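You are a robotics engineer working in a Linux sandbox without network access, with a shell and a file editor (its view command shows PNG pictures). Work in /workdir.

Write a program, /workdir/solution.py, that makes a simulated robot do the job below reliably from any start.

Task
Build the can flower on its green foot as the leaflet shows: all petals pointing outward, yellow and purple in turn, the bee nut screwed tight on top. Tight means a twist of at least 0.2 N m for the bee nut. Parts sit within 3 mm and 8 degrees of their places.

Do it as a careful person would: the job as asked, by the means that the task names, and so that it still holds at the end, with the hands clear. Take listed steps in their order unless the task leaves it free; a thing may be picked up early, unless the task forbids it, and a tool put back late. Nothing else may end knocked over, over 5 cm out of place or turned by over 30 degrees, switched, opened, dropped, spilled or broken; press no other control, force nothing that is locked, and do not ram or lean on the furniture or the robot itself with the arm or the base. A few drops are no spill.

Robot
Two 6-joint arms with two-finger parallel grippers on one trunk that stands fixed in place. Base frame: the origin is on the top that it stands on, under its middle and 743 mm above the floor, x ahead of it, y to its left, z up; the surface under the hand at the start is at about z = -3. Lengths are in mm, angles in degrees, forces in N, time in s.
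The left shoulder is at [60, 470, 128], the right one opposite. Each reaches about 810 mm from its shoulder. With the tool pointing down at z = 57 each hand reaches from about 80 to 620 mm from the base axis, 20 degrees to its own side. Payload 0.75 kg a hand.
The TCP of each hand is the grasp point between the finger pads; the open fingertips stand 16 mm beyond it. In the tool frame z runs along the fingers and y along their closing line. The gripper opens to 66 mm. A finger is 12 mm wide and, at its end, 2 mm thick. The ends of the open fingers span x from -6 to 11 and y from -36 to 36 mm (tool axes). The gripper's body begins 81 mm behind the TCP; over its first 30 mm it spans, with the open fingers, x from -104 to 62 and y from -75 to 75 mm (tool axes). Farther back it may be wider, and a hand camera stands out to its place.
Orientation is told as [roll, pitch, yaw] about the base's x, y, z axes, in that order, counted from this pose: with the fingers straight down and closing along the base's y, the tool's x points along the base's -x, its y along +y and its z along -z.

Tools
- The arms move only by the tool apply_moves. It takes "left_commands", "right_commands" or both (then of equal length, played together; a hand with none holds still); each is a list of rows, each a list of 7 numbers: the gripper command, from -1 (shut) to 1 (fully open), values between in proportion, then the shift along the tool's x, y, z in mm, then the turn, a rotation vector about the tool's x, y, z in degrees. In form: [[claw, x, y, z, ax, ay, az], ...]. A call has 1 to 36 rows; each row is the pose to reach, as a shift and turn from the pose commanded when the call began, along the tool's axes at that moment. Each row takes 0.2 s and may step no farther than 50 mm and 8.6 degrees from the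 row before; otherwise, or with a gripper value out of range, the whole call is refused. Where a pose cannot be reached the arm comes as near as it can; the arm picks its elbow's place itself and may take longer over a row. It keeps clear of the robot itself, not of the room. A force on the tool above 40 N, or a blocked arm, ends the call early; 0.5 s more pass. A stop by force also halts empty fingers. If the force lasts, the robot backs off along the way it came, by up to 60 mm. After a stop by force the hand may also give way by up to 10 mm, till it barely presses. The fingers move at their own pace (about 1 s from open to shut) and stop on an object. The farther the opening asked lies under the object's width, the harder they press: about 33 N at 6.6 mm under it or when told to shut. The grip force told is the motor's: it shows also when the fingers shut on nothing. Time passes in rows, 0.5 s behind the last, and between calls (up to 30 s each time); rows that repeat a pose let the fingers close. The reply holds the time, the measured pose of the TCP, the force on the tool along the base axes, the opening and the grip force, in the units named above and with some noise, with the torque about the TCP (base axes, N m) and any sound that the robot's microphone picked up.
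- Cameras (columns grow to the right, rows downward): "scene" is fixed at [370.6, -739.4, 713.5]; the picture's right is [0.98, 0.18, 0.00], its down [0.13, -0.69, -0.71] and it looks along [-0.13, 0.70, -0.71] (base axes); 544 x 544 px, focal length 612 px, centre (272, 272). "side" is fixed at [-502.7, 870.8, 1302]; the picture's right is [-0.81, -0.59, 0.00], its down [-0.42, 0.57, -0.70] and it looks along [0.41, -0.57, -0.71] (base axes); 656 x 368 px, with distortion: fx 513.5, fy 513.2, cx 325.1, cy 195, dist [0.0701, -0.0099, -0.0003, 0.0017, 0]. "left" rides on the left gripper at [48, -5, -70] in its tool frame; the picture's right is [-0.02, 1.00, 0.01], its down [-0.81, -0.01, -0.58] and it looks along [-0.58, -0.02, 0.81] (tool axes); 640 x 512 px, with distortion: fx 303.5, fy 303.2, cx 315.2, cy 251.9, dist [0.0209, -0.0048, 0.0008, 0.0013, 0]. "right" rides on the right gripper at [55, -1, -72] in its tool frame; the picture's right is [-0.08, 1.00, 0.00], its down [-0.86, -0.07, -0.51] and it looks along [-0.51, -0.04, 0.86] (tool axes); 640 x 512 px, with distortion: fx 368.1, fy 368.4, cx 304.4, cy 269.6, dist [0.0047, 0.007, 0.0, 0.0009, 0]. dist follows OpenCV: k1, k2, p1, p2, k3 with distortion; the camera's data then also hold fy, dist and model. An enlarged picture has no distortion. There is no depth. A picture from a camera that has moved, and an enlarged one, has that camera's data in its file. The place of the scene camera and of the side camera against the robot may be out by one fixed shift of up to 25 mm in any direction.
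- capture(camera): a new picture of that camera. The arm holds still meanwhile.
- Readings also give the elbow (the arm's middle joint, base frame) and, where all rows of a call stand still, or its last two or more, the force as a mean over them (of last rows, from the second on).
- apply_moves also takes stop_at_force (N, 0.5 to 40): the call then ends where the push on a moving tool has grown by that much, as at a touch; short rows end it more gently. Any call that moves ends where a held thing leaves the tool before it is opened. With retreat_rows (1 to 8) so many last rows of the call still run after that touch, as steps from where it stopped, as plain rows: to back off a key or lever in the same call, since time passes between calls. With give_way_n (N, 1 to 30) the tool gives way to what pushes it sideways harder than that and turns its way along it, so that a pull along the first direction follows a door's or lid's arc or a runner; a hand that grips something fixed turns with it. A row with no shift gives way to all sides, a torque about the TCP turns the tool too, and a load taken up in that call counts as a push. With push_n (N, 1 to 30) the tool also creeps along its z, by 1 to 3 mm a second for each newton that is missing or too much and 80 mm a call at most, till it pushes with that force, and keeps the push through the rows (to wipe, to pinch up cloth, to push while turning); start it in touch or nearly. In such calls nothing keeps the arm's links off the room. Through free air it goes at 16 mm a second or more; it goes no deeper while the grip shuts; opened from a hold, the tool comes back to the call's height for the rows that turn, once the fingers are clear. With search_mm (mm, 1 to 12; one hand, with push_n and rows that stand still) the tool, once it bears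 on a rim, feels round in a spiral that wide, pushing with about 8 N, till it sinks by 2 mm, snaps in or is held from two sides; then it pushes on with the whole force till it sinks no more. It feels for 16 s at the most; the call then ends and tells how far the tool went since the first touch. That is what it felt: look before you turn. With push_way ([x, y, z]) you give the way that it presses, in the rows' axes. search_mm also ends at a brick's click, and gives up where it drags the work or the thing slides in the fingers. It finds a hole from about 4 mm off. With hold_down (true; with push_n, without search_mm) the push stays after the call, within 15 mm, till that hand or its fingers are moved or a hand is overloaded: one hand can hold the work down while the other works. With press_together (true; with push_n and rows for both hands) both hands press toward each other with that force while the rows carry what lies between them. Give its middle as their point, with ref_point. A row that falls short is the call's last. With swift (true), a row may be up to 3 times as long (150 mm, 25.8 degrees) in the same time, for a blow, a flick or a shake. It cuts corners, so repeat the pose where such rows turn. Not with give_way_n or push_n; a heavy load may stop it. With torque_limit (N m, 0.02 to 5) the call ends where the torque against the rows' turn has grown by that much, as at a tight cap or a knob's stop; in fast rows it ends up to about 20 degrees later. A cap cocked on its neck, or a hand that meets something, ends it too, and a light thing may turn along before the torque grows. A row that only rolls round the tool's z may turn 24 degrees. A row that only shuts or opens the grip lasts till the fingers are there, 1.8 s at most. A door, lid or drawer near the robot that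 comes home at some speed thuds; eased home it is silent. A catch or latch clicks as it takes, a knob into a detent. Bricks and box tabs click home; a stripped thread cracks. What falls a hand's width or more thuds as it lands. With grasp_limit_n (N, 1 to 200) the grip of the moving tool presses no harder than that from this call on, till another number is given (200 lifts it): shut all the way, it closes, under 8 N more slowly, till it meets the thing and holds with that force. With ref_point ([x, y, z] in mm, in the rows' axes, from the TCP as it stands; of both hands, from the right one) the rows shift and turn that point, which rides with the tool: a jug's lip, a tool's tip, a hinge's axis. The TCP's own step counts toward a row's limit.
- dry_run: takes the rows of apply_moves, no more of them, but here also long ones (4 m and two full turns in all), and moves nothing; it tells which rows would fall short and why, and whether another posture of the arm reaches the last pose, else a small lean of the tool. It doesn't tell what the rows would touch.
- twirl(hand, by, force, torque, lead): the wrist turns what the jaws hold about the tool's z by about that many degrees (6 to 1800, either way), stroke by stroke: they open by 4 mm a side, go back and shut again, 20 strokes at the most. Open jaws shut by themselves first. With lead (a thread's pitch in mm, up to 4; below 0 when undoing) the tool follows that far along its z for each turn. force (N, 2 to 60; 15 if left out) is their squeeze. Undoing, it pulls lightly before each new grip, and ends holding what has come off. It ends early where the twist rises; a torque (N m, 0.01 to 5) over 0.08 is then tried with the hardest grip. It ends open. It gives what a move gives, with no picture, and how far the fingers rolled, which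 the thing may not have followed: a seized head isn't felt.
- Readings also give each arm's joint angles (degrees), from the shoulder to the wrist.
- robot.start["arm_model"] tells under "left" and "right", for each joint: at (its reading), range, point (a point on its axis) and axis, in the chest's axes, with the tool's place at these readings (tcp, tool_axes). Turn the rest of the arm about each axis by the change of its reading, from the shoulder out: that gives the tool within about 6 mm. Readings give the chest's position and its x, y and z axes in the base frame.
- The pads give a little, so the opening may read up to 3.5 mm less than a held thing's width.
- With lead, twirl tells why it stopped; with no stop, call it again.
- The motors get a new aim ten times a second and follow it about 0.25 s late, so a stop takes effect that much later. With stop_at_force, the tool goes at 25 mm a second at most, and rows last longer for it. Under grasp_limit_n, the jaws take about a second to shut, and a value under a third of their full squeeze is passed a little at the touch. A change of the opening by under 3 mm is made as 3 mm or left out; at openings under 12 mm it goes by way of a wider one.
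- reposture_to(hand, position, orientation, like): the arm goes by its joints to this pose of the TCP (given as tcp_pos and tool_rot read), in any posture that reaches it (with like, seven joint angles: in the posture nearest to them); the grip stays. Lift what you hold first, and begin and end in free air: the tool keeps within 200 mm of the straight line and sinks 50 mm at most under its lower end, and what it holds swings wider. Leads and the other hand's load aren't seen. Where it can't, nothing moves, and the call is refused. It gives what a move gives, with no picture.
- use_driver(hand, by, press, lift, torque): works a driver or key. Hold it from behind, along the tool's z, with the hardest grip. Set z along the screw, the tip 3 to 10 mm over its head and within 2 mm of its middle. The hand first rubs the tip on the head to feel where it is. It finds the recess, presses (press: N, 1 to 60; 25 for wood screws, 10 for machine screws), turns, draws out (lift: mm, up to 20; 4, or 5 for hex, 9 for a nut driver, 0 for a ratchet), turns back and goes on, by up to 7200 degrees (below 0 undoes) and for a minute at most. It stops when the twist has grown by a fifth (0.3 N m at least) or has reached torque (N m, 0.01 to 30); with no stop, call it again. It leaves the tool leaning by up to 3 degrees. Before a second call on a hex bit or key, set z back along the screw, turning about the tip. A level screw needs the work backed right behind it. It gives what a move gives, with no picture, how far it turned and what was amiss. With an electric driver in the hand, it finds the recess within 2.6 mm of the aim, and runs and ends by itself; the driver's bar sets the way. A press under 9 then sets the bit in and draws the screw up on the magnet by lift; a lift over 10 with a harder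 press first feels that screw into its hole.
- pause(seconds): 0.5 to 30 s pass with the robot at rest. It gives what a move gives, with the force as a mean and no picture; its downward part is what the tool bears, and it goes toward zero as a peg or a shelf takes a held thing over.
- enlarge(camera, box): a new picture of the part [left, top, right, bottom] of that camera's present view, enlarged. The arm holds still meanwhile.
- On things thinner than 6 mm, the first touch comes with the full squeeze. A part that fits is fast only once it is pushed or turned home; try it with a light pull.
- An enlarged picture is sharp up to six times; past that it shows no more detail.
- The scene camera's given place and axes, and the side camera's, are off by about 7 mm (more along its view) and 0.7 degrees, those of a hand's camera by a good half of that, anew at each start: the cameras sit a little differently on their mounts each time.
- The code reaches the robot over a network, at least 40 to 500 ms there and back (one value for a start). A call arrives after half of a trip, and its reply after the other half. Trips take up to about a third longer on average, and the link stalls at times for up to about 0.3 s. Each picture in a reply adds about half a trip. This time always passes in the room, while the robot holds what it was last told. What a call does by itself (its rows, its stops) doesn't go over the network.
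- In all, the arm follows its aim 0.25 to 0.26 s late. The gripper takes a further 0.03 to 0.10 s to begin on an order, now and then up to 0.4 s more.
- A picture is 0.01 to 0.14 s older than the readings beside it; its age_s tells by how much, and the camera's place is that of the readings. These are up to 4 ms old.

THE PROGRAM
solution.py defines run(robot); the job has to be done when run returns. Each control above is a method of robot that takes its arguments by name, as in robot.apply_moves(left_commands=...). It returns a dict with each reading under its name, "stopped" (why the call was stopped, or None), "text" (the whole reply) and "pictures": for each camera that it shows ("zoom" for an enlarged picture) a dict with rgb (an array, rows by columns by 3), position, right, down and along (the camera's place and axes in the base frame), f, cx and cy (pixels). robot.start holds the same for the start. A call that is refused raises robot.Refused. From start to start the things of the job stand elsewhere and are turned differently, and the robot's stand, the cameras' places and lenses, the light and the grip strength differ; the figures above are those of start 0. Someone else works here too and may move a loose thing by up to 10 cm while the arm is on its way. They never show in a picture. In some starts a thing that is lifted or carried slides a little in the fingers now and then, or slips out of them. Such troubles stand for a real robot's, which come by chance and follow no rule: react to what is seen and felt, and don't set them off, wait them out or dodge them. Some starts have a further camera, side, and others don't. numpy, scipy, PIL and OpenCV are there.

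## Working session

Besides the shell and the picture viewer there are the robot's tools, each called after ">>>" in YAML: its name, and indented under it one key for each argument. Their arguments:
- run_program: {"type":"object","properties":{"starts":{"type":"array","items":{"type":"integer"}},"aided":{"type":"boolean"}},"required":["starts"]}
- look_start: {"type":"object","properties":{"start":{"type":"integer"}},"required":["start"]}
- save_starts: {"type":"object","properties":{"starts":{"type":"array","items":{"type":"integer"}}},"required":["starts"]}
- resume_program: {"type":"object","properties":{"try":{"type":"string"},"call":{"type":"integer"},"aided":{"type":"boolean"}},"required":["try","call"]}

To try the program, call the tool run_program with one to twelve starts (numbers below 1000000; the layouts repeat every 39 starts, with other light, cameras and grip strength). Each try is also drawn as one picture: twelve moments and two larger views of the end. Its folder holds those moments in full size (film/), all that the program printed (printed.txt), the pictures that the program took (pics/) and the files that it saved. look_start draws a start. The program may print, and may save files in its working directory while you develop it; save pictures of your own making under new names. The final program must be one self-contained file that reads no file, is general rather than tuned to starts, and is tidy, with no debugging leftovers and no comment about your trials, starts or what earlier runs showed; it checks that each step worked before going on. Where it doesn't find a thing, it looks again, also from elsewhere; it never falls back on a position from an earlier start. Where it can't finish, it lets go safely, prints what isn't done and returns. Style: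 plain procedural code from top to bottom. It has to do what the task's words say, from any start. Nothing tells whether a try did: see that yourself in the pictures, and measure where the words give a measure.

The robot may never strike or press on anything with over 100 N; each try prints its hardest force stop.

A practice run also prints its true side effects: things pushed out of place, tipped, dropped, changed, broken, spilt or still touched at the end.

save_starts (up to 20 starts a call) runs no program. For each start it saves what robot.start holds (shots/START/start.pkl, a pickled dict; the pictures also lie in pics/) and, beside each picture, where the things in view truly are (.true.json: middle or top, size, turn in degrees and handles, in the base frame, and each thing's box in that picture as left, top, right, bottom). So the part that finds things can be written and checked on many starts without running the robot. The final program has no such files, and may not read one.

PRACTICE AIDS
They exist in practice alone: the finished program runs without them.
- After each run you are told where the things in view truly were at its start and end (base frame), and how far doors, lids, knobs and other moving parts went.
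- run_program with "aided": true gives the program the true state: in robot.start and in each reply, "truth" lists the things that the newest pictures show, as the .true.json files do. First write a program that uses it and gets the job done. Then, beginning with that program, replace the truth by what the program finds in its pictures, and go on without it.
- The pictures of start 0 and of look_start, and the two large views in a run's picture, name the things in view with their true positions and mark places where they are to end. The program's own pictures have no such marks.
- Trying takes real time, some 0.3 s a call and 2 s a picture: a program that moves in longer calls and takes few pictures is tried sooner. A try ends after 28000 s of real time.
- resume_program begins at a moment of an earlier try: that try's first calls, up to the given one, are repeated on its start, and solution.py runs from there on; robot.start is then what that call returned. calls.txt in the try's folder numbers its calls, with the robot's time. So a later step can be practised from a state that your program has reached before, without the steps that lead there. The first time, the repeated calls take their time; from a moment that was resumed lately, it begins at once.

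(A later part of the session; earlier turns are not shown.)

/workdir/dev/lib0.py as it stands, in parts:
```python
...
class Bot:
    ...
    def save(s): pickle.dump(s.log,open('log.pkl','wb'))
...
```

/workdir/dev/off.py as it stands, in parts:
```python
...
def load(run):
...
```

View /workdir/view/a.png

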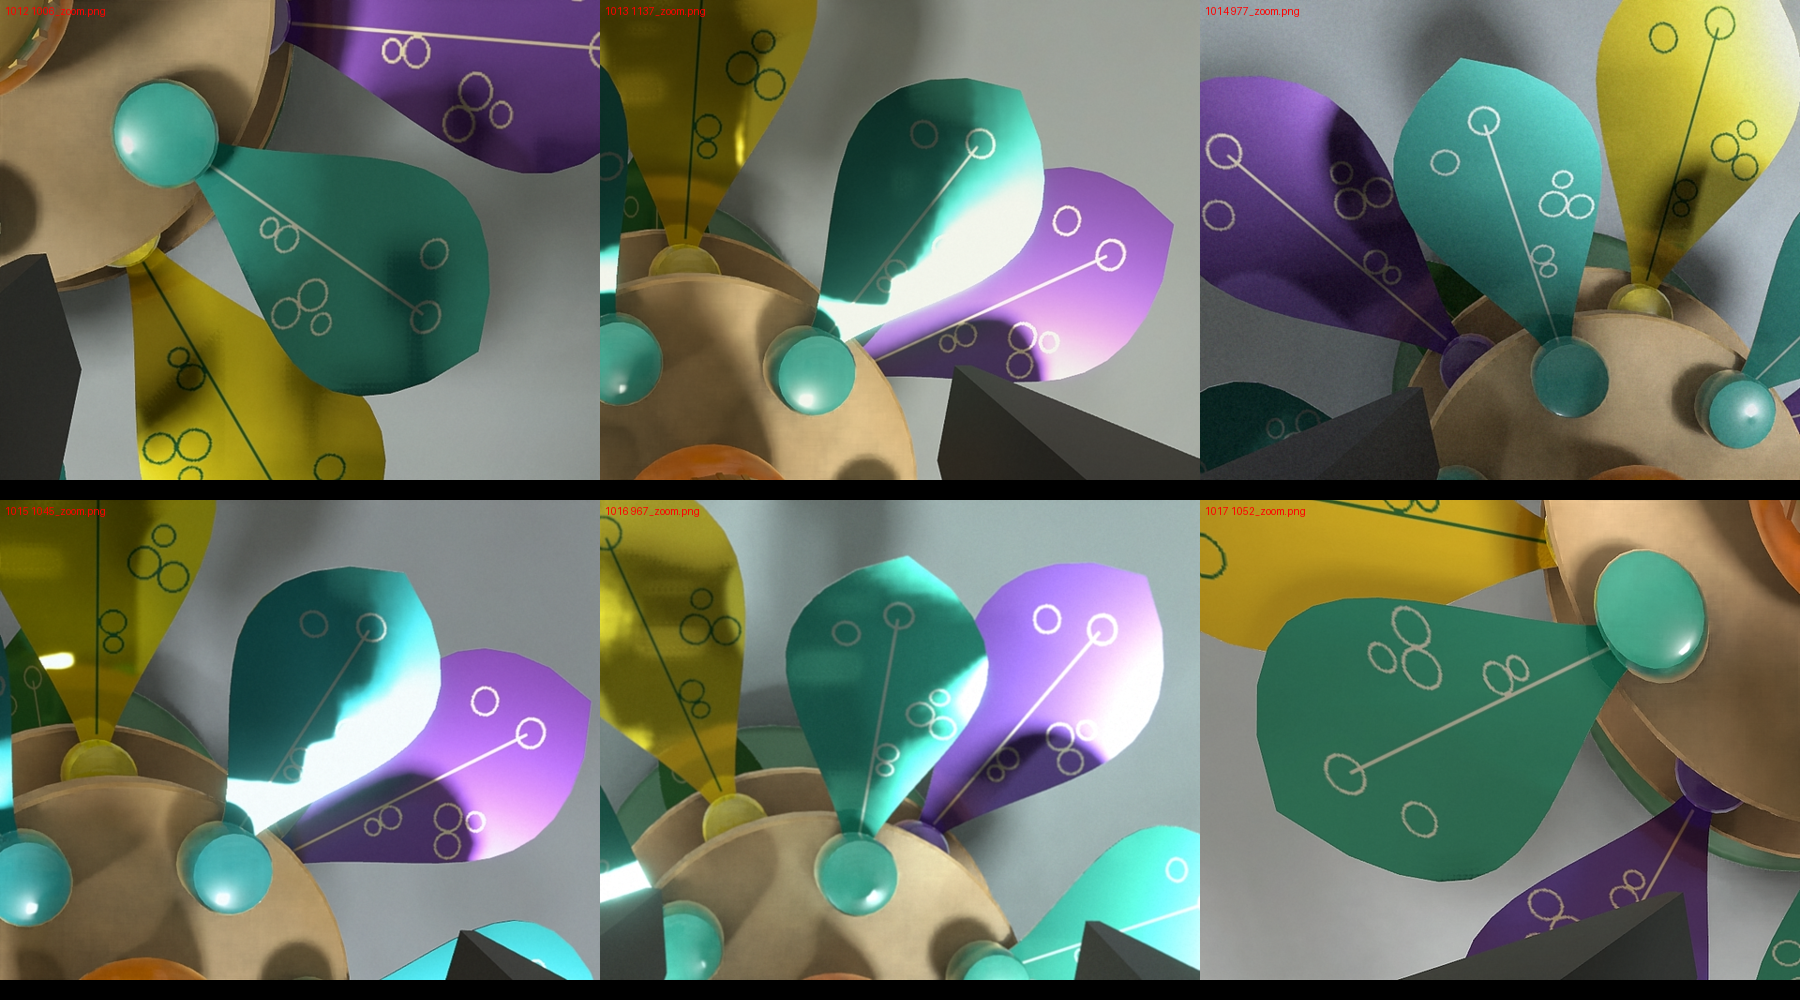

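View /workdir/view/b.png

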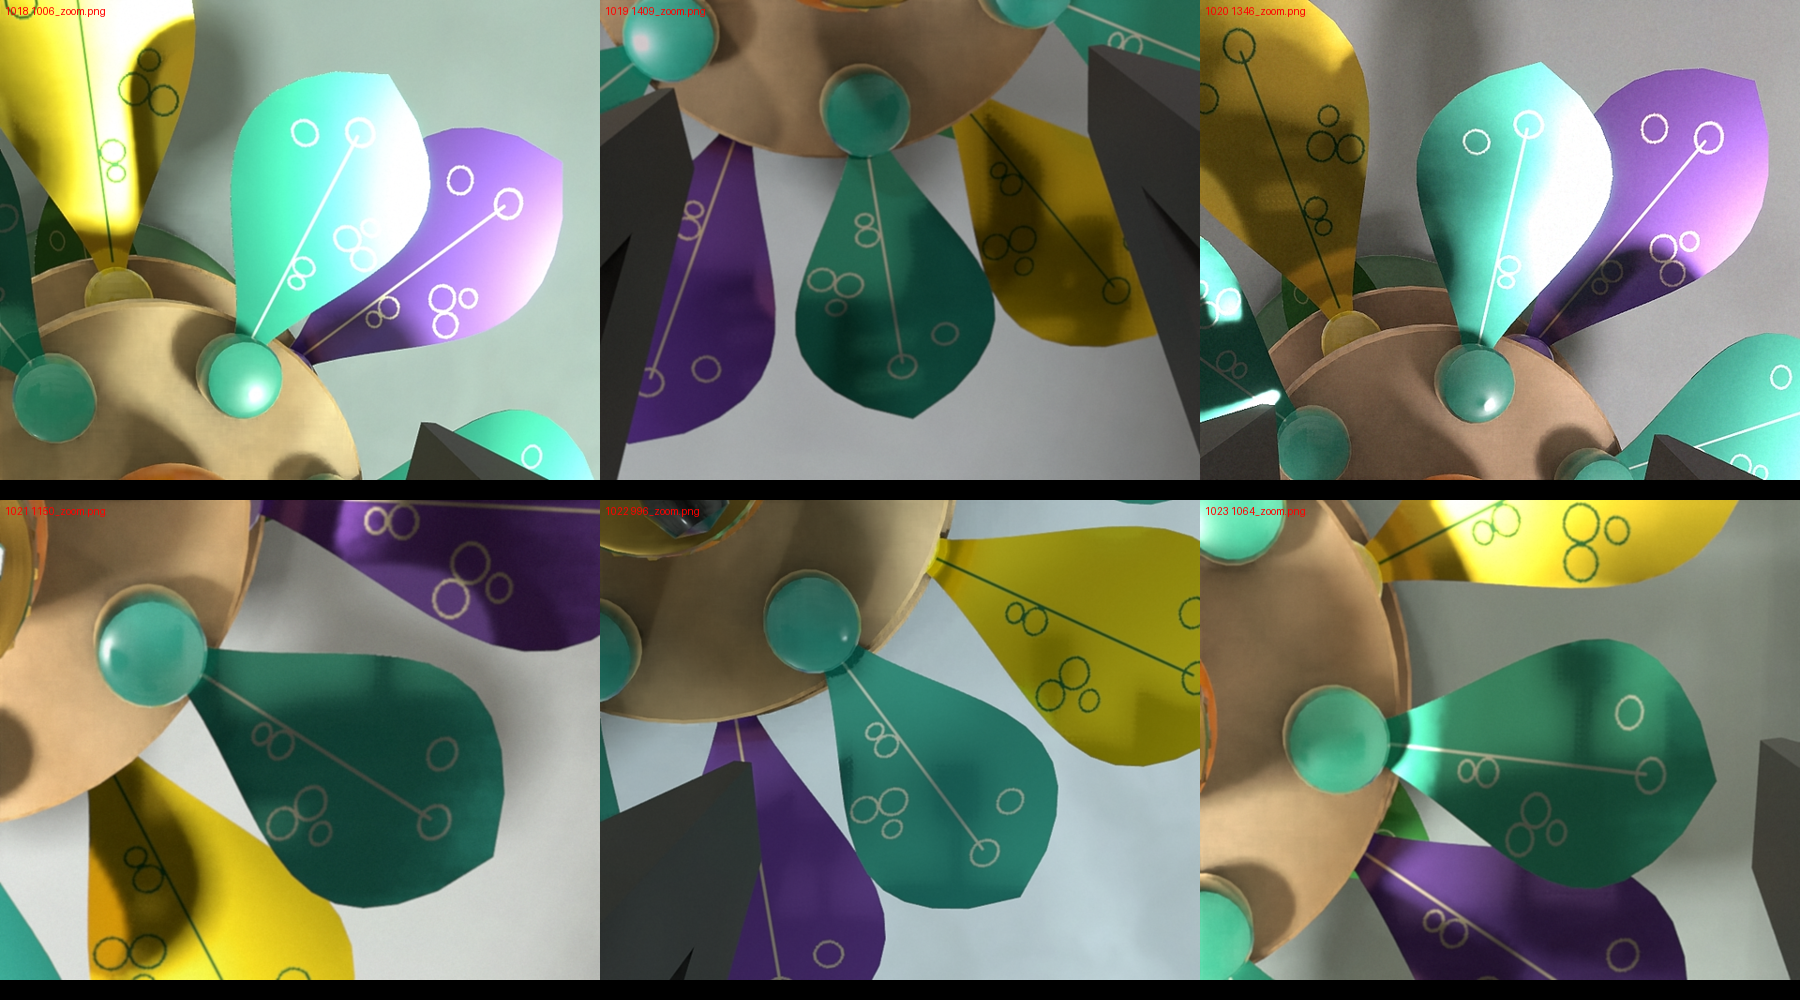

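```bash
cd /workdir && for d in runs/059_start1012 runs/059_start1013; do ls $d/pics/*.png | sed 's/.*\///' | sort -n | tail -40 | tr '\n' ' '; echo; done; python3 - <<'E'
import glob,os,json
d='runs/059_start1012'
fs=sorted(glob.glob(d+'/pics/*.json'),key=lambda f:int(os.path.basename(f).split('_')[0]))
for f in fs[-25:]:
    j=json.load(open(f)); print(os.path.basename(f), {k:j[k] for k in j if k in('f','position','width','height','camera')})
E
```

```text
804_zoom.png 805_zoom.png 811_zoom.png 815_zoom.png 818_zoom.png 820_zoom.png 822_zoom.png 824_zoom.png 826_zoom.png 828_zoom.png 832_zoom.png 842_zoom.png 844_zoom.png 846_zoom.png 848_zoom.png 858_zoom.png 860_zoom.png 862_zoom.png 874_zoom.png 876_zoom.png 884_zoom.png 886_zoom.png 888_zoom.png 890_zoom.png 902_zoom.png 909_zoom.png 915_zoom.png 923_zoom.png 934_zoom.png 947_zoom.png 965_zoom.png 975_zoom.png 991_zoom.png 994_zoom.png 996_zoom.png 998_zoom.png 1000_zoom.png 1002_zoom.png 1004_zoom.png 1006_zoom.png 
932_zoom.png 934_zoom.png 935_zoom.png 942_zoom.png 946_zoom.png 948_zoom.png 950_zoom.png 952_zoom.png 955_zoom.png 957_zoom.png 959_zoom.png 961_zoom.png 970_zoom.png 972_zoom.png 974_zoom.png 976_zoom.png 988_zoom.png 990_zoom.png 1000_zoom.png 1003_zoom.png 1005_zoom.png 1007_zoom.png 1019_zoom.png 1025_zoom.png 1034_zoom.png 1042_zoom.png 1048_zoom.png 1059_zoom.png 1068_zoom.png 1095_zoom.png 1097_zoom.png 1103_zoom.png 1122_zoom.png 1124_zoom.png 1126_zoom.png 1128_zoom.png 1130_zoom.png 1133_zoom.png 1135_zoom.png 1137_zoom.png 
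858_zoom.json {'position': [282.2, -22.2, 265.1], 'f': 952.8}
860_zoom.json {'position': [281.1, -22.0, 259.5], 'f': 2254.6}
862_zoom.json {'position': [256.8, -36.7, 253.4], 'f': 1195.7}
874_zoom.json {'position': [258.4, -36.4, 243.3], 'f': 1249.4}
876_zoom.json {'position': [168.1, 353.9, 112.5], 'f': 1099.5}
884_zoom.json {'position': [166.0, 354.5, 110.7], 'f': 1006.3}
886_zoom.json {'position': [304.0, -52.3, 261.3], 'f': 842.2}
888_zoom.json {'position': [305.1, -26.5, 262.2], 'f': 2256.5}
890_zoom.json {'position': [306.5, -50.3, 253.4], 'f': 1002.1}
902_zoom.json {'position': [310.9, -50.2, 264.2], 'f': 1318.1}
909_zoom.json {'position': [311.7, -50.7, 235.4], 'f': 1002.3}
915_zoom.json {'position': [312.4, -49.3, 233.6], 'f': 1002.5}
923_zoom.json {'position': [312.1, -50.8, 233.1], 'f': 1007.5}
934_zoom.json {'position': [312.4, -49.7, 230.8], 'f': 987.0}
947_zoom.json {'position': [311.2, -49.3, 232.9], 'f': 1008.0}
965_zoom.json {'position': [321.0, -46.4, 263.2], 'f': 1345.2}
975_zoom.json {'position': [312.7, -50.1, 236.5], 'f': 1057.8}
991_zoom.json {'position': [297.6, -53.6, 272.6], 'f': 1445.8}
994_zoom.json {'position': [275.5, 7.9, 244.9], 'f': 759.3}
996_zoom.json {'position': [275.0, -20.8, 258.2], 'f': 1175.6}
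998_zoom.json {'position': [274.6, 31.4, 252.6], 'f': 898.4}
1000_zoom.json {'position': [280.0, -14.7, 237.2], 'f': 923.4}
1002_zoom.json {'position': [274.6, 3.9, 264.6], 'f': 1052.6}
1004_zoom.json {'position': [274.6, 4.1, 264.7], 'f': 1389.6}
1006_zoom.json {'position': [309.6, -19.6, 264.9], 'f': 1318.1}
```

```bash
cd /workdir && python3 - <<'E'
from PIL import Image, ImageDraw
import glob,os
ds=sorted(glob.glob('runs/059_start*'))
for name,part in (('a',ds[:6]),('b',ds[6:])):
    M=Image.new('RGB',(2000,6*165))
    for i,d in enumerate(part):
        fs=sorted(glob.glob(d+'/pics/*.png'),key=lambda f:int(os.path.basename(f).split('_')[0]))
        for k,f in enumerate(fs[-10:]):
            im=Image.open(f).convert('RGB'); im.thumbnail((200,165))
            if k==0: ImageDraw.Draw(im).text((5,5),d[-4:],fill=(255,0,0))
            M.paste(im,(k*200,i*165))
    M.save('view/%s.png'%name)
M=Image.new('RGB',(1600,1200))
for i,d in enumerate(ds):
    im=Image.open(sorted(glob.glob(d+'/film/*.png'))[-1]).convert('RGB').crop((120,0,520,400))
    ImageDraw.Draw(im).text((5,5),d[-4:],fill=(255,0,0))
    M.paste(im,((i%4)*400,(i//4)*400))
M.save('view/c.png')
E
```

```text
(no output)
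```

View /workdir/view/a.png

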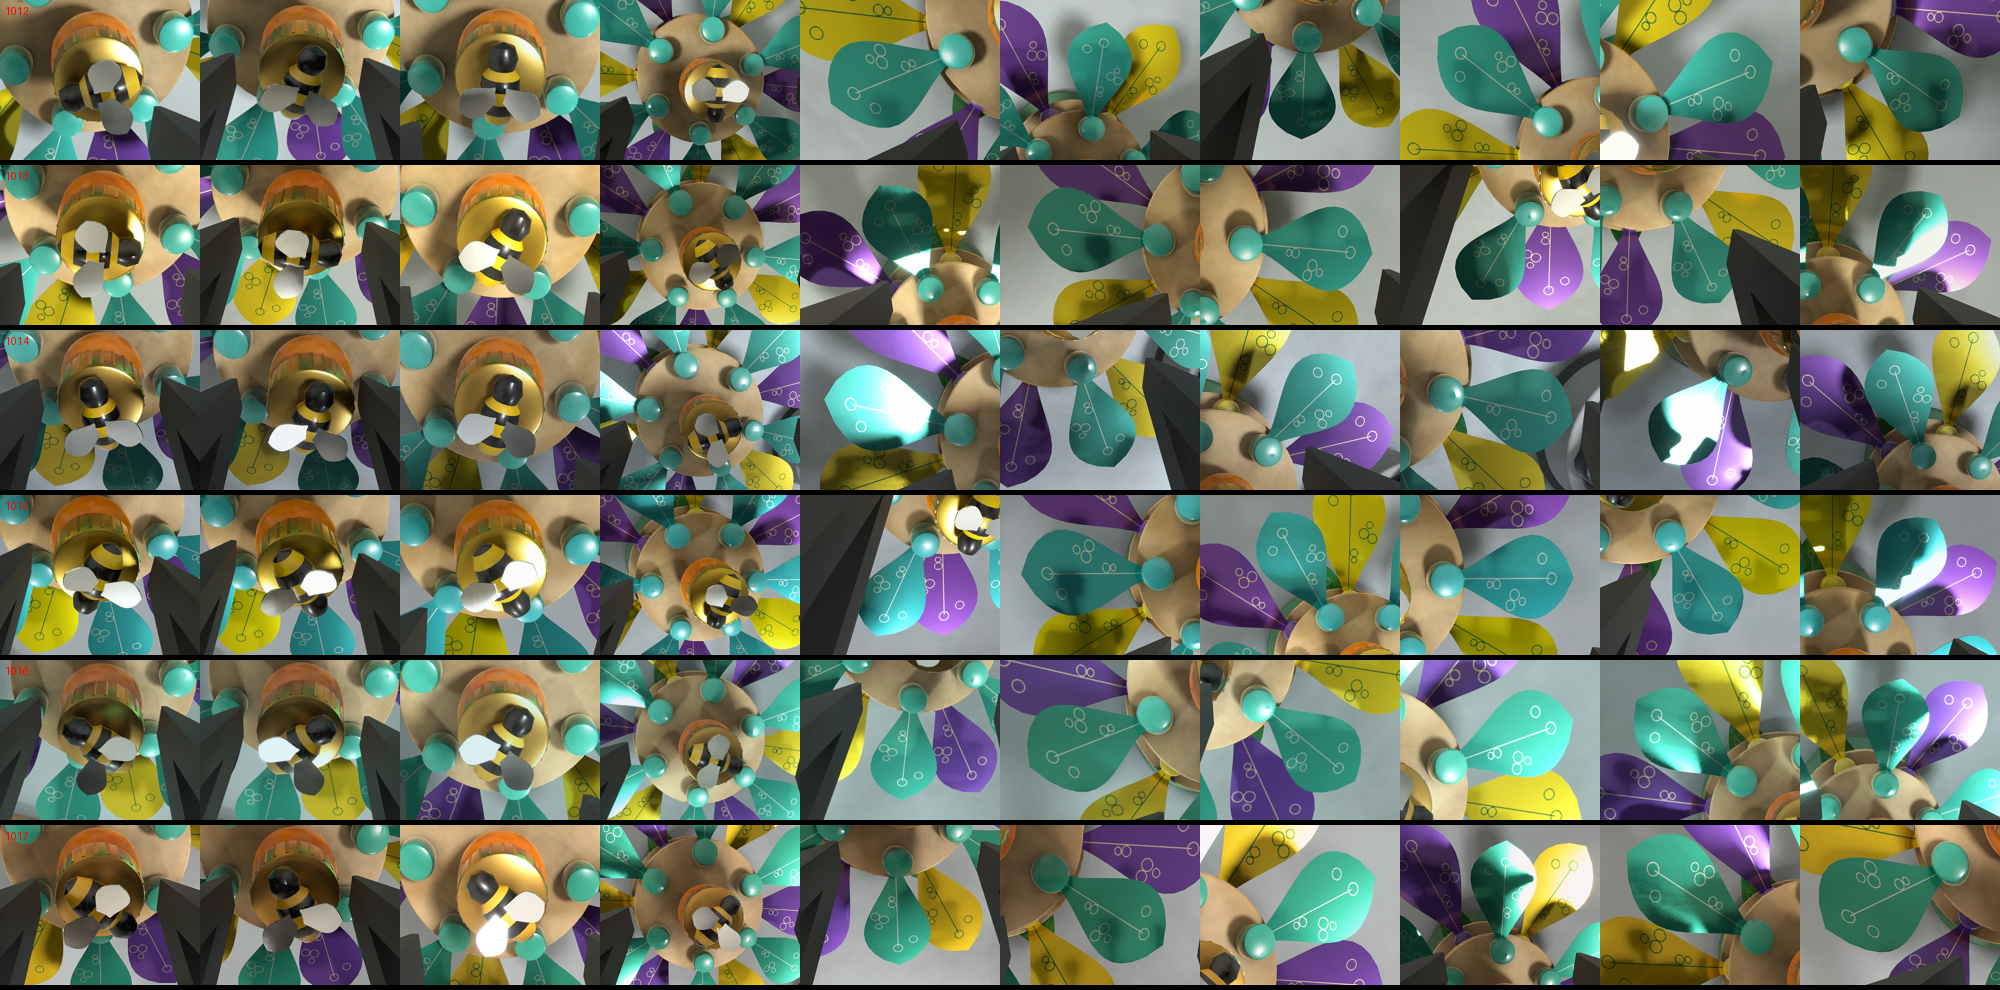

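View /workdir/view/b.png

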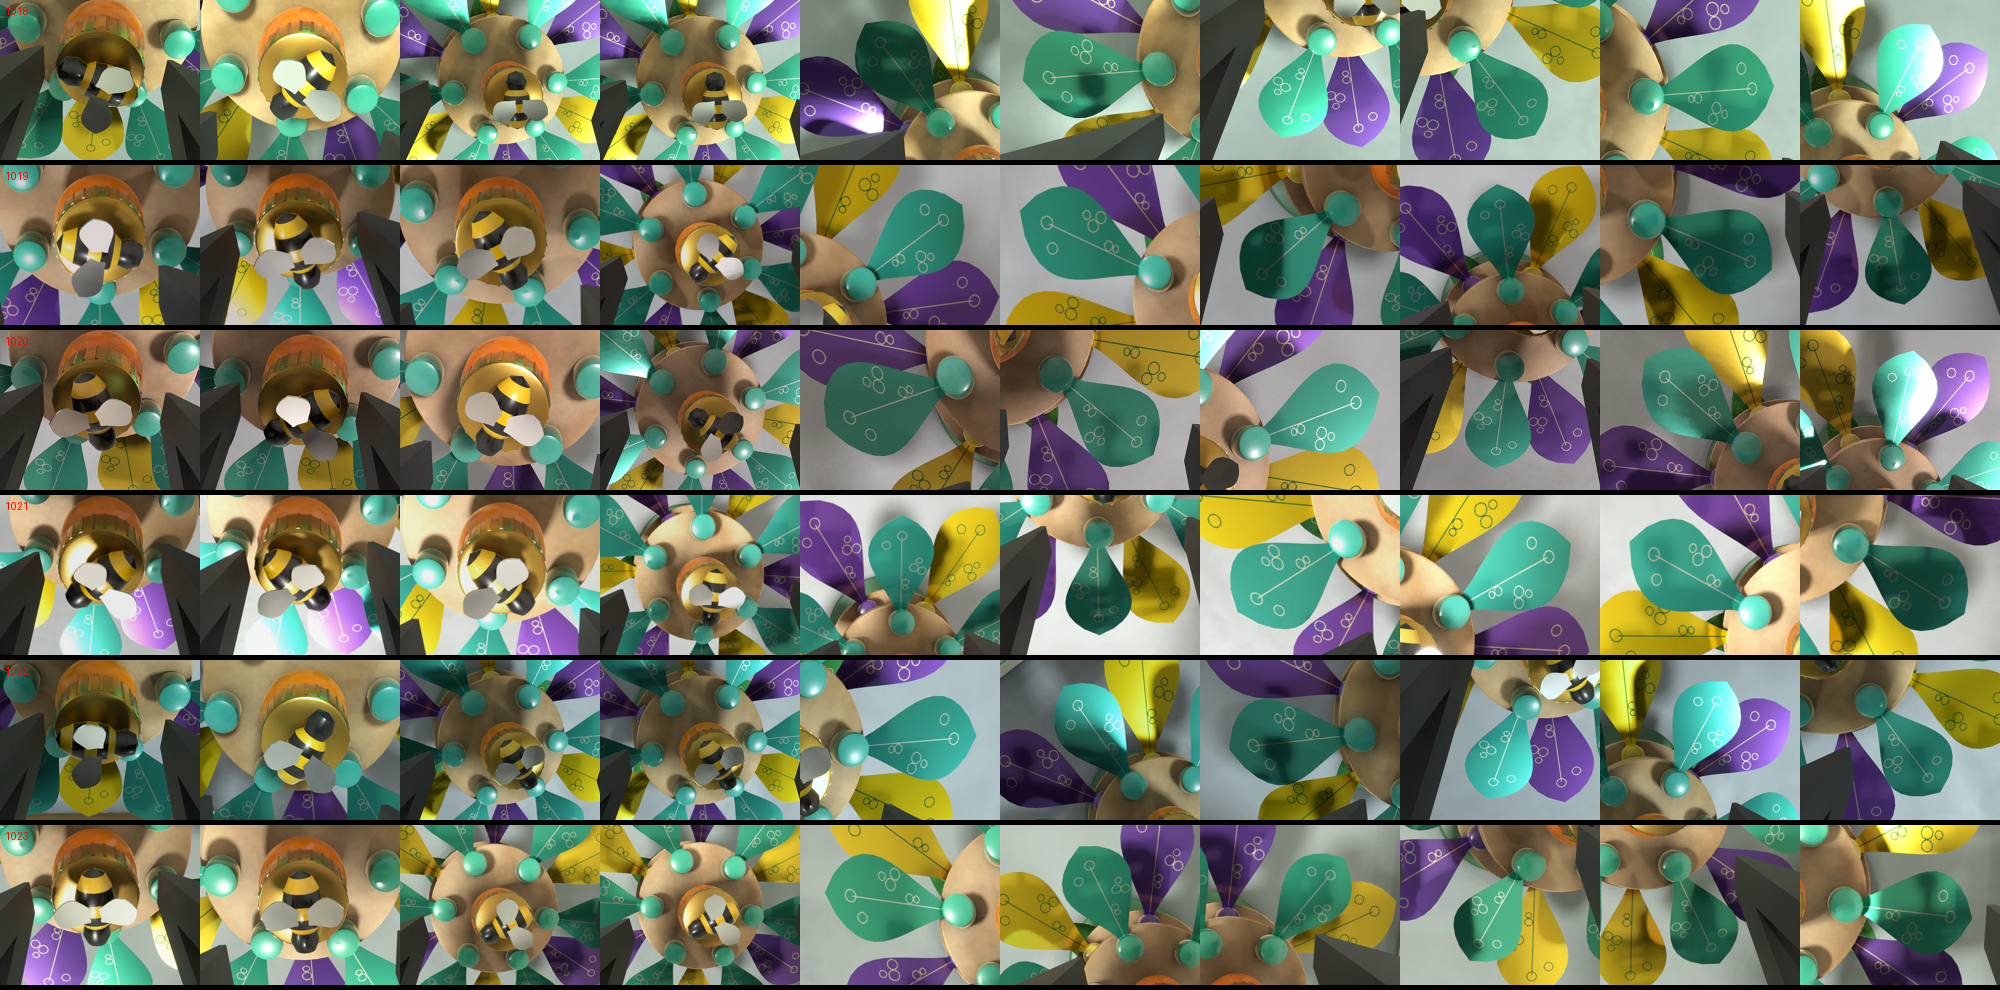

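View /workdir/view/c.png

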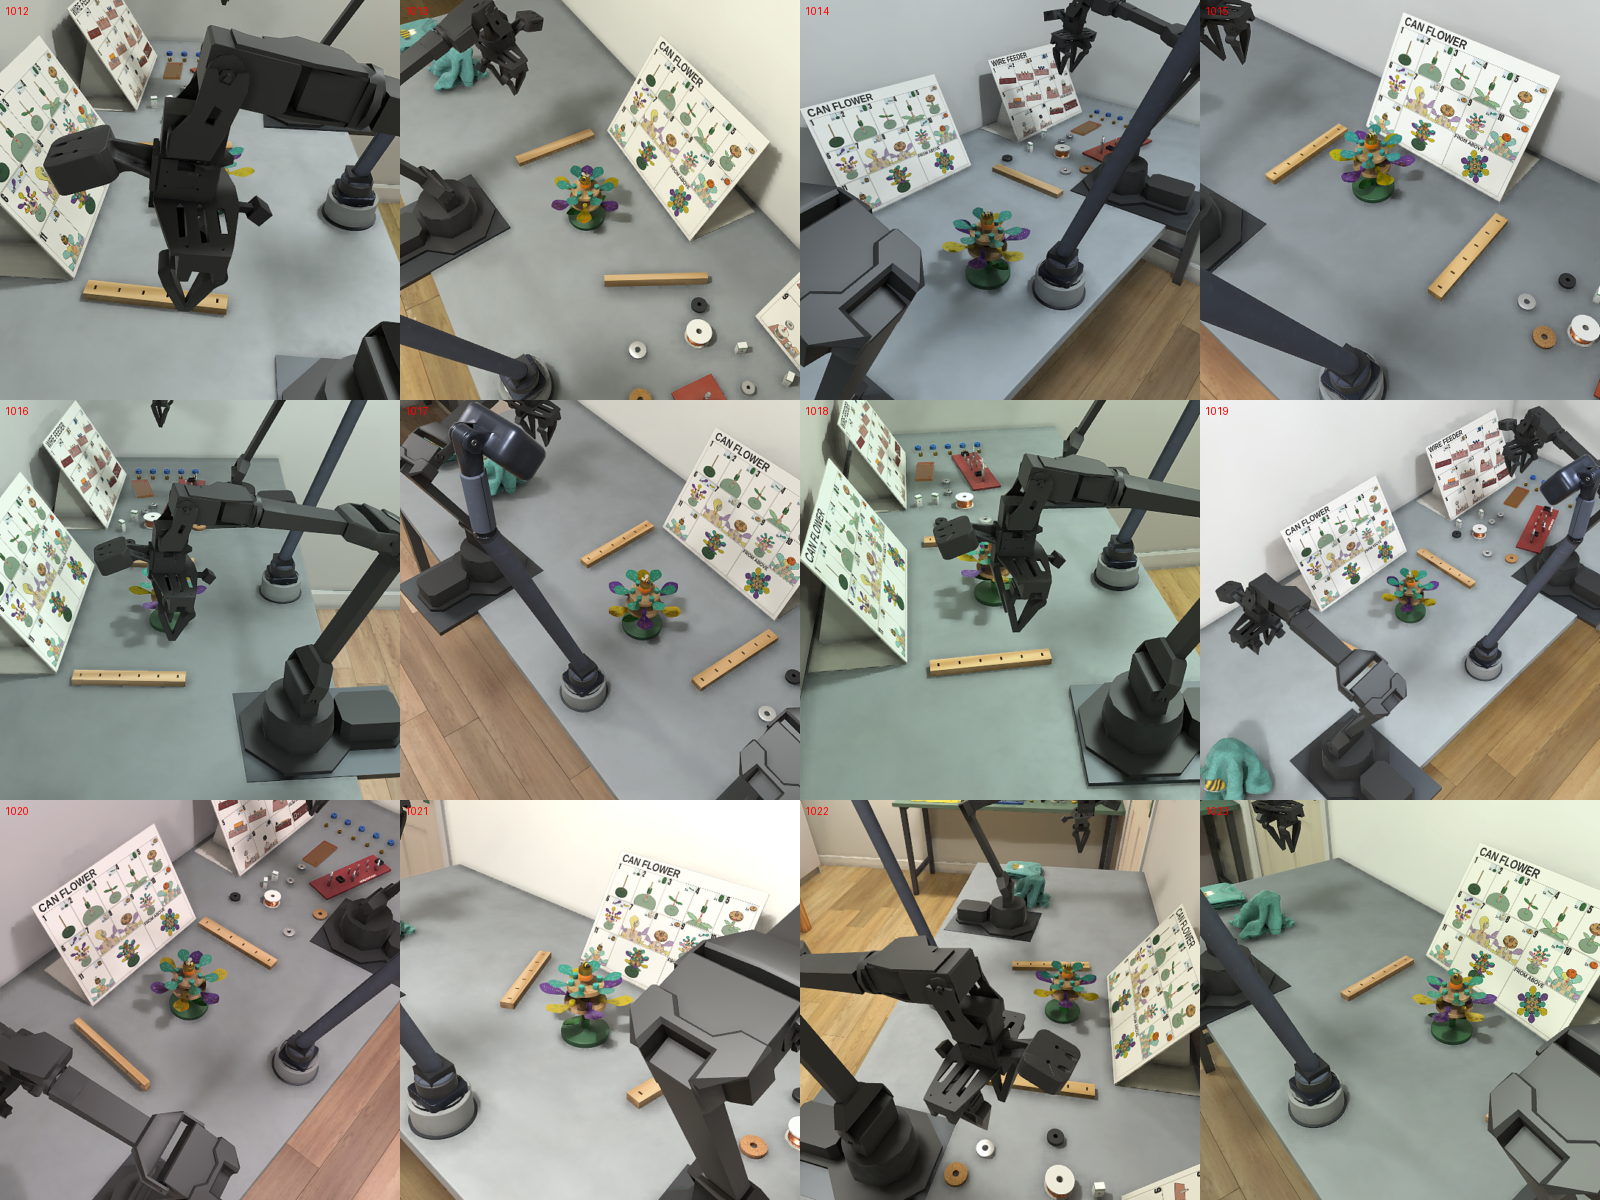

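```bash
cd /workdir && cat runs/059_start1015/printed.txt; ls src; wc -l src/*; grep -n "leaves" solution.py | cut -c1-190
```

```text
Setback: stopped in row 6 (left hand): the held thing left the tool; the commanded pose is now the measured one.
Setback: the bee has slipped out of the fingers.
The flower is built; the wrist read 0.41 N m at the nut.
00_head.py
10_arm.py
20_shapes.py
30_space.py
40_pictures.py
50_fitting.py
55_map.py
60_survey.py
65_looking.py
70_planning.py
80_handling.py
85_nut.py
87_foot.py
90_job.py
   111 src/00_head.py
   277 src/10_arm.py
   152 src/20_shapes.py
   158 src/30_space.py
   156 src/40_pictures.py
   256 src/50_fitting.py
    65 src/55_map.py
   292 src/60_survey.py
   289 src/65_looking.py
   341 src/70_planning.py
   311 src/80_handling.py
   146 src/85_nut.py
   101 src/87_foot.py
   190 src/90_job.py
  2845 total
309:    """Moves some joints and leaves the others stuck. Too short a step takes a run-up."""
393:STACK = ["bead", "leaves", "bead", "large disc", "spacer", "small disc", "dome", "bee"]
395:KIT = {("foot", "green"): 1, ("bead", "green"): 2, ("leaves", "green"): 1, ("large disc", "wood"): 1,
495:        "leaves": [dict(bead_piece(7.95, 12, (7.6, 0.3, 0.9), (7.6, 0.3, 0.9)), painted=False),
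523:        shape["period"] = 360 if "petal" in kind else 60 if "disc" in kind else 180 if kind == "leaves" else 0
537:    lying = {"bead": ["side"], "spacer": ["side"], "dome": ["side", "over"], "bee": ["side"], "leaves": ["over"]}
1185:PATCH_AREAS = {"foot": (2500, 11000), "bead": (130, 650), "leaves": (200, 2300), "large disc": (2200, 7500),
1569:              if part["kind"] in ("foot", "leaves", *PETAL_OF)]
1760:GRIPS = {"bead": (18, 14), "leaves": (15.9, 4.5), "large disc": (20, 14.5), "spacer": (20, 5.5), "dome": (28, 3.6),
1818:        elif (40 if kind == "foot" else 0) <= abs(lean) < 60 and (kind != "leaves" or abs(wrap(azimuth, 180)) <= 30):
1820:            if kind in ("dome", "leaves") and abs(lean) > 30:
2017:    """How a disc is to be turned: two large petals lie over the leaves, and the small petals between the large."""
2018:    guide, offset = ("leaves", 0) if kind == "large disc" else ("large disc", 30)
2027:    rises = np.linspace(np.clip(top - 90, 0, LONGEST_SLIDE) + 10 * (kind == "leaves"), top + 8, 3)
2090:        for yaw in range(0, 180, 20) if kind == "leaves" else [0]:
2714:    if not parts_that_are("held") and kind in ("leaves", "large disc"):
```

```bash
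cd /workdir && cat src/90_job.py; sed -n 2010,2110p solution.py
```

```text
# ---------------------------------------------------------------- the job

# The leaflet's order.
ORDER = ["foot"] + STACK[:4] + 6 * ["large petal"] + STACK[4:6] + 6 * ["small petal"] + STACK[6:]
PATIENCE = 40  # steps in a row that bring the flower no further
VAIN_SEARCHES = 4


def kinds_due():
    """The kinds of the parts that the flower still lacks, in the leaflet's order."""
    due = list(ORDER)
    for part in parts_that_are("built"):
        if part["kind"] in due:
            due.remove(part["kind"])
    return due


def goals_for(part):
    return slot_goals(part) if "petal" in part["kind"] else rod_goals(len(stacked()))


def is_awkward(part):
    """Whether this is a petal that does not lie upright, or is not held by its knob."""
    if "petal" in part["kind"] and part["state"] == "held":
        return by_blade(part["grasp"]) or moved(part["grasp"], FINGERTIP)[2] < 0
    return "petal" in part["kind"] and part["pose"][2, 2] < 0.6


def in_the_way(part):
    """Whether the flower will spread over this part, or hem it in, before its turn comes."""
    kind, pose = part["kind"], part["pose"]
    if kind == kinds_due()[0] or part["removals"] > 1 or norm((pose - foot()["pose"])[:2, 3]) > 220:
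        return False
    level = max(level + ("petal" in kind) for level, ring in enumerate(STACK) if kind in (ring, PETAL_OF.get(ring)))
    flower = flower_to_come(level)
    if cKDTree(np.vstack(flower)[:, :2], balanced_tree=False).query(part_cloud(part)[::5, :2])[0].min() < 8:
        return True
    grasps, own = grasps_for(kind)
    return start_costs(part, grasps, own, flower).min() > start_costs(part, grasps, own).min() + 2.5


def is_under_flower(part):
    return norm((middle_of(part) - rod_top())[:2]) < 135 and lowest_point(part) < 10


def free_of_flower(part):
    return obstacles(part, [circle(radius, 0, 90) + foot()["pose"][:3, 3] - 30 * UP for radius in (50, 80, 110)])


def urgency(part):
    """Of like parts, the awkward ones go first, while there is room; those that keep failing go last."""
    distance = norm((part["pose"] - foot()["pose"])[:2, 3])
    return len(part["failed"]) // 3, not is_awkward(part), distance / 200 - part["effort"]


def next_move():
    """The part to deal with now, and its next move. Parts in the way go first."""
    kind = kinds_due()[0]
    if not parts_that_are("held") and kind in ("leaves", "large disc"):
        for part in filter(in_the_way, parts_that_are("loose")):
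            move = plan(part, table_places(part, free_of_flower(part)), regrasp=False)
            if move:
                return part, move
    if not parts_that_are("held") and len(stacked()) < 3 and not nut_can_be_turned(rod_top()):
        move = foot_move()
        if move:
            return foot(), move
    if not parts_that_are("held") and "petal" in kind:
        share_out_slots(parts_that_are("loose", kind=kind))
    parts = parts_that_are("held") or sorted(parts_that_are("loose", kind=kind), key=urgency)
    for part in parts:
        move = plan(part, goals_for(part) + (meeting_places(part) if is_awkward(part) else []))
        if move:
            return part, move
        part["setbacks"] += 3
    for near in parts_that_are("loose") if not parts_that_are("held") else ():
        if near["kind"] != kind and near["removals"] < 2 and norm(middle_of(near) - middle_of(parts[0])) < 90:
            move = plan(near, table_places(near, free_of_flower(near)), regrasp=False)
            if move:
                return near, move
    if parts[0]["state"] == "loose" and is_under_flower(parts[0]) and foot()["removals"] < 5:
        move = shove_move(parts[0])
        if move:
            parts[0]["setbacks"] = 0
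            return foot(), move
    if parts[0]["state"] == "loose" and parts[0]["setbacks"] > 8:
        move = rough_move(parts[0])
        if move:
            return parts[0], move
        if parts[0]["setbacks"] > 14:
            lose(parts[0])
    raise Setback(f"there is no way to get a {kind} to its place")


def carry_out(part, move):
    """Makes one move with a part. If that fails, moves like it become dearer."""
    hand, place = move["hand"], move["place"]
    part["failed"].append((hand, (part if part["state"] == "loose" else place)["pose"] @ move["grasp"]))
    part["setbacks"] = part["setbacks"] + 1 if part["state"] == "held" else 0
    if part["state"] == "loose":
        pick(hand, part, move["grasp"])
    elif "way" in place:
        shove_foot(hand, move["grasp"], place)
    elif part["kind"] == "foot":
        slide_foot(hand, move["grasp"], place)
    elif "taker" in place:
        hand_over(hand, part, place)
    elif "slot" in place:
        plant(hand, part, place)
    elif "level" in place and part["kind"] == "bee":
        start_nut(hand, part)
    elif "level" in place:
        thread(hand, part, place)
    else:
        put_down(hand, part, place)
    part["failed"].pop()


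def note_slip(hand):
    """Books that a part has left the fingers. Right over its place, it may have dropped into it."""
    part = ARMS[hand]["load"]
    tool, pose = let_go(hand, part, "lost"), part["pose"]
    for place in goals_for(part) if part["kind"] == kinds_due()[0] else ():
        if norm((place["pose"] - pose)[:2, 3]) < 6 and angle_between(place["pose"][:3, 0], pose[:3, 0]) < 7.5:
            part.update(state="built", pose=place["pose"], slot=place.get("slot"), level=place.get("level"))
            return confirm(hand, part, tool)
    raise Setback(f"the {part['kind']} has slipped out of the fingers")


def unchecked_petals():
    """The petals of the highest disc that have not been seen in place since the last part was added."""
    count = len(parts_that_are("built"))
    kind = PETAL_OF.get(anchor()["kind"])
    return [part for part in parts_that_are("built") if part["kind"] == kind and part["checked"] < count]


def take_step():
    """Does the next thing that is to be done."""
    kind = (kinds_due() + [None])[0]
    for hand in HANDS:
        part = ARMS[hand]["load"]
        if part and has_slipped(hand):
            return note_slip(hand)
        if part and (part["kind"] != kind or part["setbacks"] > 3):
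            part["removals"] += 1
            return set_aside(hand, free_of_flower(part))
    if not kind and stacked()[-1]["twist"] < TIGHT:
        return screw_nut(stacked()[-1])
    if kind in ("spacer", "small disc", "dome", None) and unchecked_petals():
        return inspect(unchecked_petals())
    for part in parts_that_are("loose", kind="foot"):
        return part.update(state="built", pose=levelled("foot", part["pose"]))
    for sort in wanted() if not parts_that_are("held") else ():
        if sort not in WORLD["sought"] or sort[0] == kind and not parts_that_are("loose", kind=kind):
            return search(sort)
    return carry_out(*next_move())


def work_left():
    """What is still to be done, in words."""
    if kinds_due():
        return kinds_due() + ["tightening the nut"]
    return ["tightening the nut"] * (stacked()[-1]["twist"] < TIGHT) or ["the last check"] * bool(unchecked_petals())


def build_flower():
    least, idle = len(work_left()), 0
    while work_left() and idle < PATIENCE and len(WORLD["sought"]) < VAIN_SEARCHES:
        attempt(take_step)
        least, idle = min(least, len(work_left())), idle + 1 if len(work_left()) >= least else 0


def clear_hands():
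    """Lays down what is still held, and parks the hands."""
    for hand in 3 * HANDS:
        if ARMS[hand]["load"]:
            attempt(set_aside, hand, free_of_flower(ARMS[hand]["load"]))
    for hand in HANDS:
        attempt(travel, hand, PARKED)


def run(robot):
    begin(robot)
    survey()
    build_flower()
    clear_hands()
    if work_left():
        print(f"Not done: {', '.join(work_left())}.")
    else:
        print(f"The flower is built; the wrist read {stacked()[-1]['twist']} N m at the nut.")


def seat_height(level):
    return SEAT_HEIGHT * WORLD["scale"] + sum(SHAPES[kind]["height"] for kind in STACK[:level])


def disc_yaw(kind):
    """How a disc is to be turned: two large petals lie over the leaves, and the small petals between the large."""
    guide, offset = ("leaves", 0) if kind == "large disc" else ("large disc", 30)
    return bearing(parts_that_are("built", kind=guide)[0]["pose"][:3, 0]) + offset


def rod_goals(level):
    """The poses in which a part may sit on the rod."""
    kind, seat = STACK[level], foot()["pose"][:3, 3] + UP * seat_height(level)
    yaws = disc_yaw(kind) + np.arange(0, 360, 60) if kind in PETAL_OF else np.arange(0, 360, 15)
    top = rod_top()[2] - seat[2]
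    rises = np.linspace(np.clip(top - 90, 0, LONGEST_SLIDE) + 10 * (kind == "leaves"), top + 8, 3)
    hands = turning_hands(rod_top(), 12) if kind == "bee" else HANDS
    return [dict(pose=shift(*seat) @ turn("z", yaw), rises=rises, cost=0.0,
                 level=level, upright=kind == "bee", hands=hands)
            for yaw in yaws]


def slot_pose(disc, number):
    mouth = WORLD["scale"] * np.r_[SLOT_RADIUS[disc["kind"]], 0, PLATE_HEIGHT]
    return disc["pose"] @ turn("z", 60 * number) @ shift(*mouth)


def slot_goals(petal):
    """The empty slots that may take a petal, its own being the cheapest. The large petals' colours take turns."""
    planted = parts_that_are("built", kind=petal["kind"])
    numbers = set(range(6)) - {earlier["slot"] for earlier in planted}
    for earlier in planted if petal["kind"] == "large petal" else ():
        unlike = petal["colour"] != earlier["colour"]
        numbers = {number for number in numbers if (number - earlier["slot"]) % 2 == unlike}
    return [dict(pose=slot_pose(disc_for(petal), number), rises=(1.0, 18.0),
                 cost=2.5 * (number != petal["slot"]), slot=number)
            for number in sorted(numbers)]


def meeting_places(petal):
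    """Poses in the air in which one hand may offer a petal, for the other to take it by its knob and plant it."""
    grasps, own = grasps_for(petal["kind"])
    grasps, tree, gap = grasps[own < 0.3], obstacles(petal), grip_width(petal["kind"]) + PLAY
    planting = np.min([with_crowding(reach_costs(goal, grasps), goal, grasps, gap, tree)
                       for goal in slot_goals(petal)], 0)
    spots = [np.array([x, y, WORLD["table"] + 80]) for x in (150, 260, 370) for y in range(-220, 221, 110)]
    places, slants = [], ((40, 0), (68, -40), (68, 40))
    for spot, taker, (tilt, aside), spin in itertools.product(spots, HANDS, slants, range(0, 360, 30)):
        toward = bearing(ARMS[taker]["shoulder"] - spot)
        pose = shift(*spot) @ turn("z", toward + aside) @ turn("y", tilt) @ turn("z", spin)
        if norm((spot - rod_top())[:2]) > 150 and tree.query(part_cloud(dict(petal, pose=pose))[::20])[0].min() > 20:
            place = dict(pose=pose, rises=(0.0, 16.0), cost=2.0, hands=[taker])
            cost = np.sort(with_crowding(reach_costs(place, grasps) + planting, place, grasps, gap, tree, 1.5), None)[3]
            places += [dict(place, cost=cost, hands=[other(taker)], taker=taker)] if cost < np.inf else []
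    return places


def share_out_slots(petals):
    """Gives each of these loose petals an empty slot, so that all are easy to plant, and notes how hard that is."""
    kind, tree, ends = petals[0]["kind"], obstacles(), {}
    grasps, own = grasps_for(kind)
    table = np.full((len(petals), 6), 1000.0)
    for row, petal in zip(table, petals):
        start = np.minimum(start_costs(petal, grasps, own), 100)
        for goal in slot_goals(petal):
            if goal["slot"] not in ends:
                costs = reach_costs(dict(goal, cost=0.0), grasps)
                ends[goal["slot"]] = with_crowding(costs, goal, grasps, grip_width(kind) + PLAY, tree)
            row[goal["slot"]] = min((start + ends[goal["slot"]]).min() - start.min(), 2 * REGRASP_COST)
    for i, number in zip(*linear_sum_assignment(table)):
        petals[i].update(slot=number, effort=table[i, number])


def flower_to_come(level):
    """Points on all that may stand out from the rod once it is filled up to this level."""
    clouds = []
    for below, kind in enumerate(STACK[:level]):
        pose = shift(*foot()["pose"][:3, 3] + UP * seat_height(below))
        for yaw in range(0, 180, 20) if kind == "leaves" else [0]:
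            clouds.append(part_cloud(dict(kind=kind, pose=pose @ turn("z", yaw))))
        if kind in PETAL_OF:
            clouds += [part_cloud(dict(kind=PETAL_OF[kind], pose=slot_pose(dict(kind=kind, pose=pose), number / 3)))
                       for number in range(18)]
    return clouds


# ---------------------------------------------------------------- taking parts, and putting them in their places

def lose(part):
    part["state"] = "lost"
    raise Setback(f"the {part['kind']} is not where it was")


def reach_for(hand, goal, depth):
    """Brings the open fingers down round a part, which stands in between them by this depth."""
    above = poised(hand, goal, FINGERTIP, 4.0)
    travel(hand, joints_for(hand, above @ shift(z=-depth - 18)), rest=0)
    for back, across in ((depth, 1.5), (0, 0.8)):
        glide(hand, above @ shift(z=-back), step=6)
```

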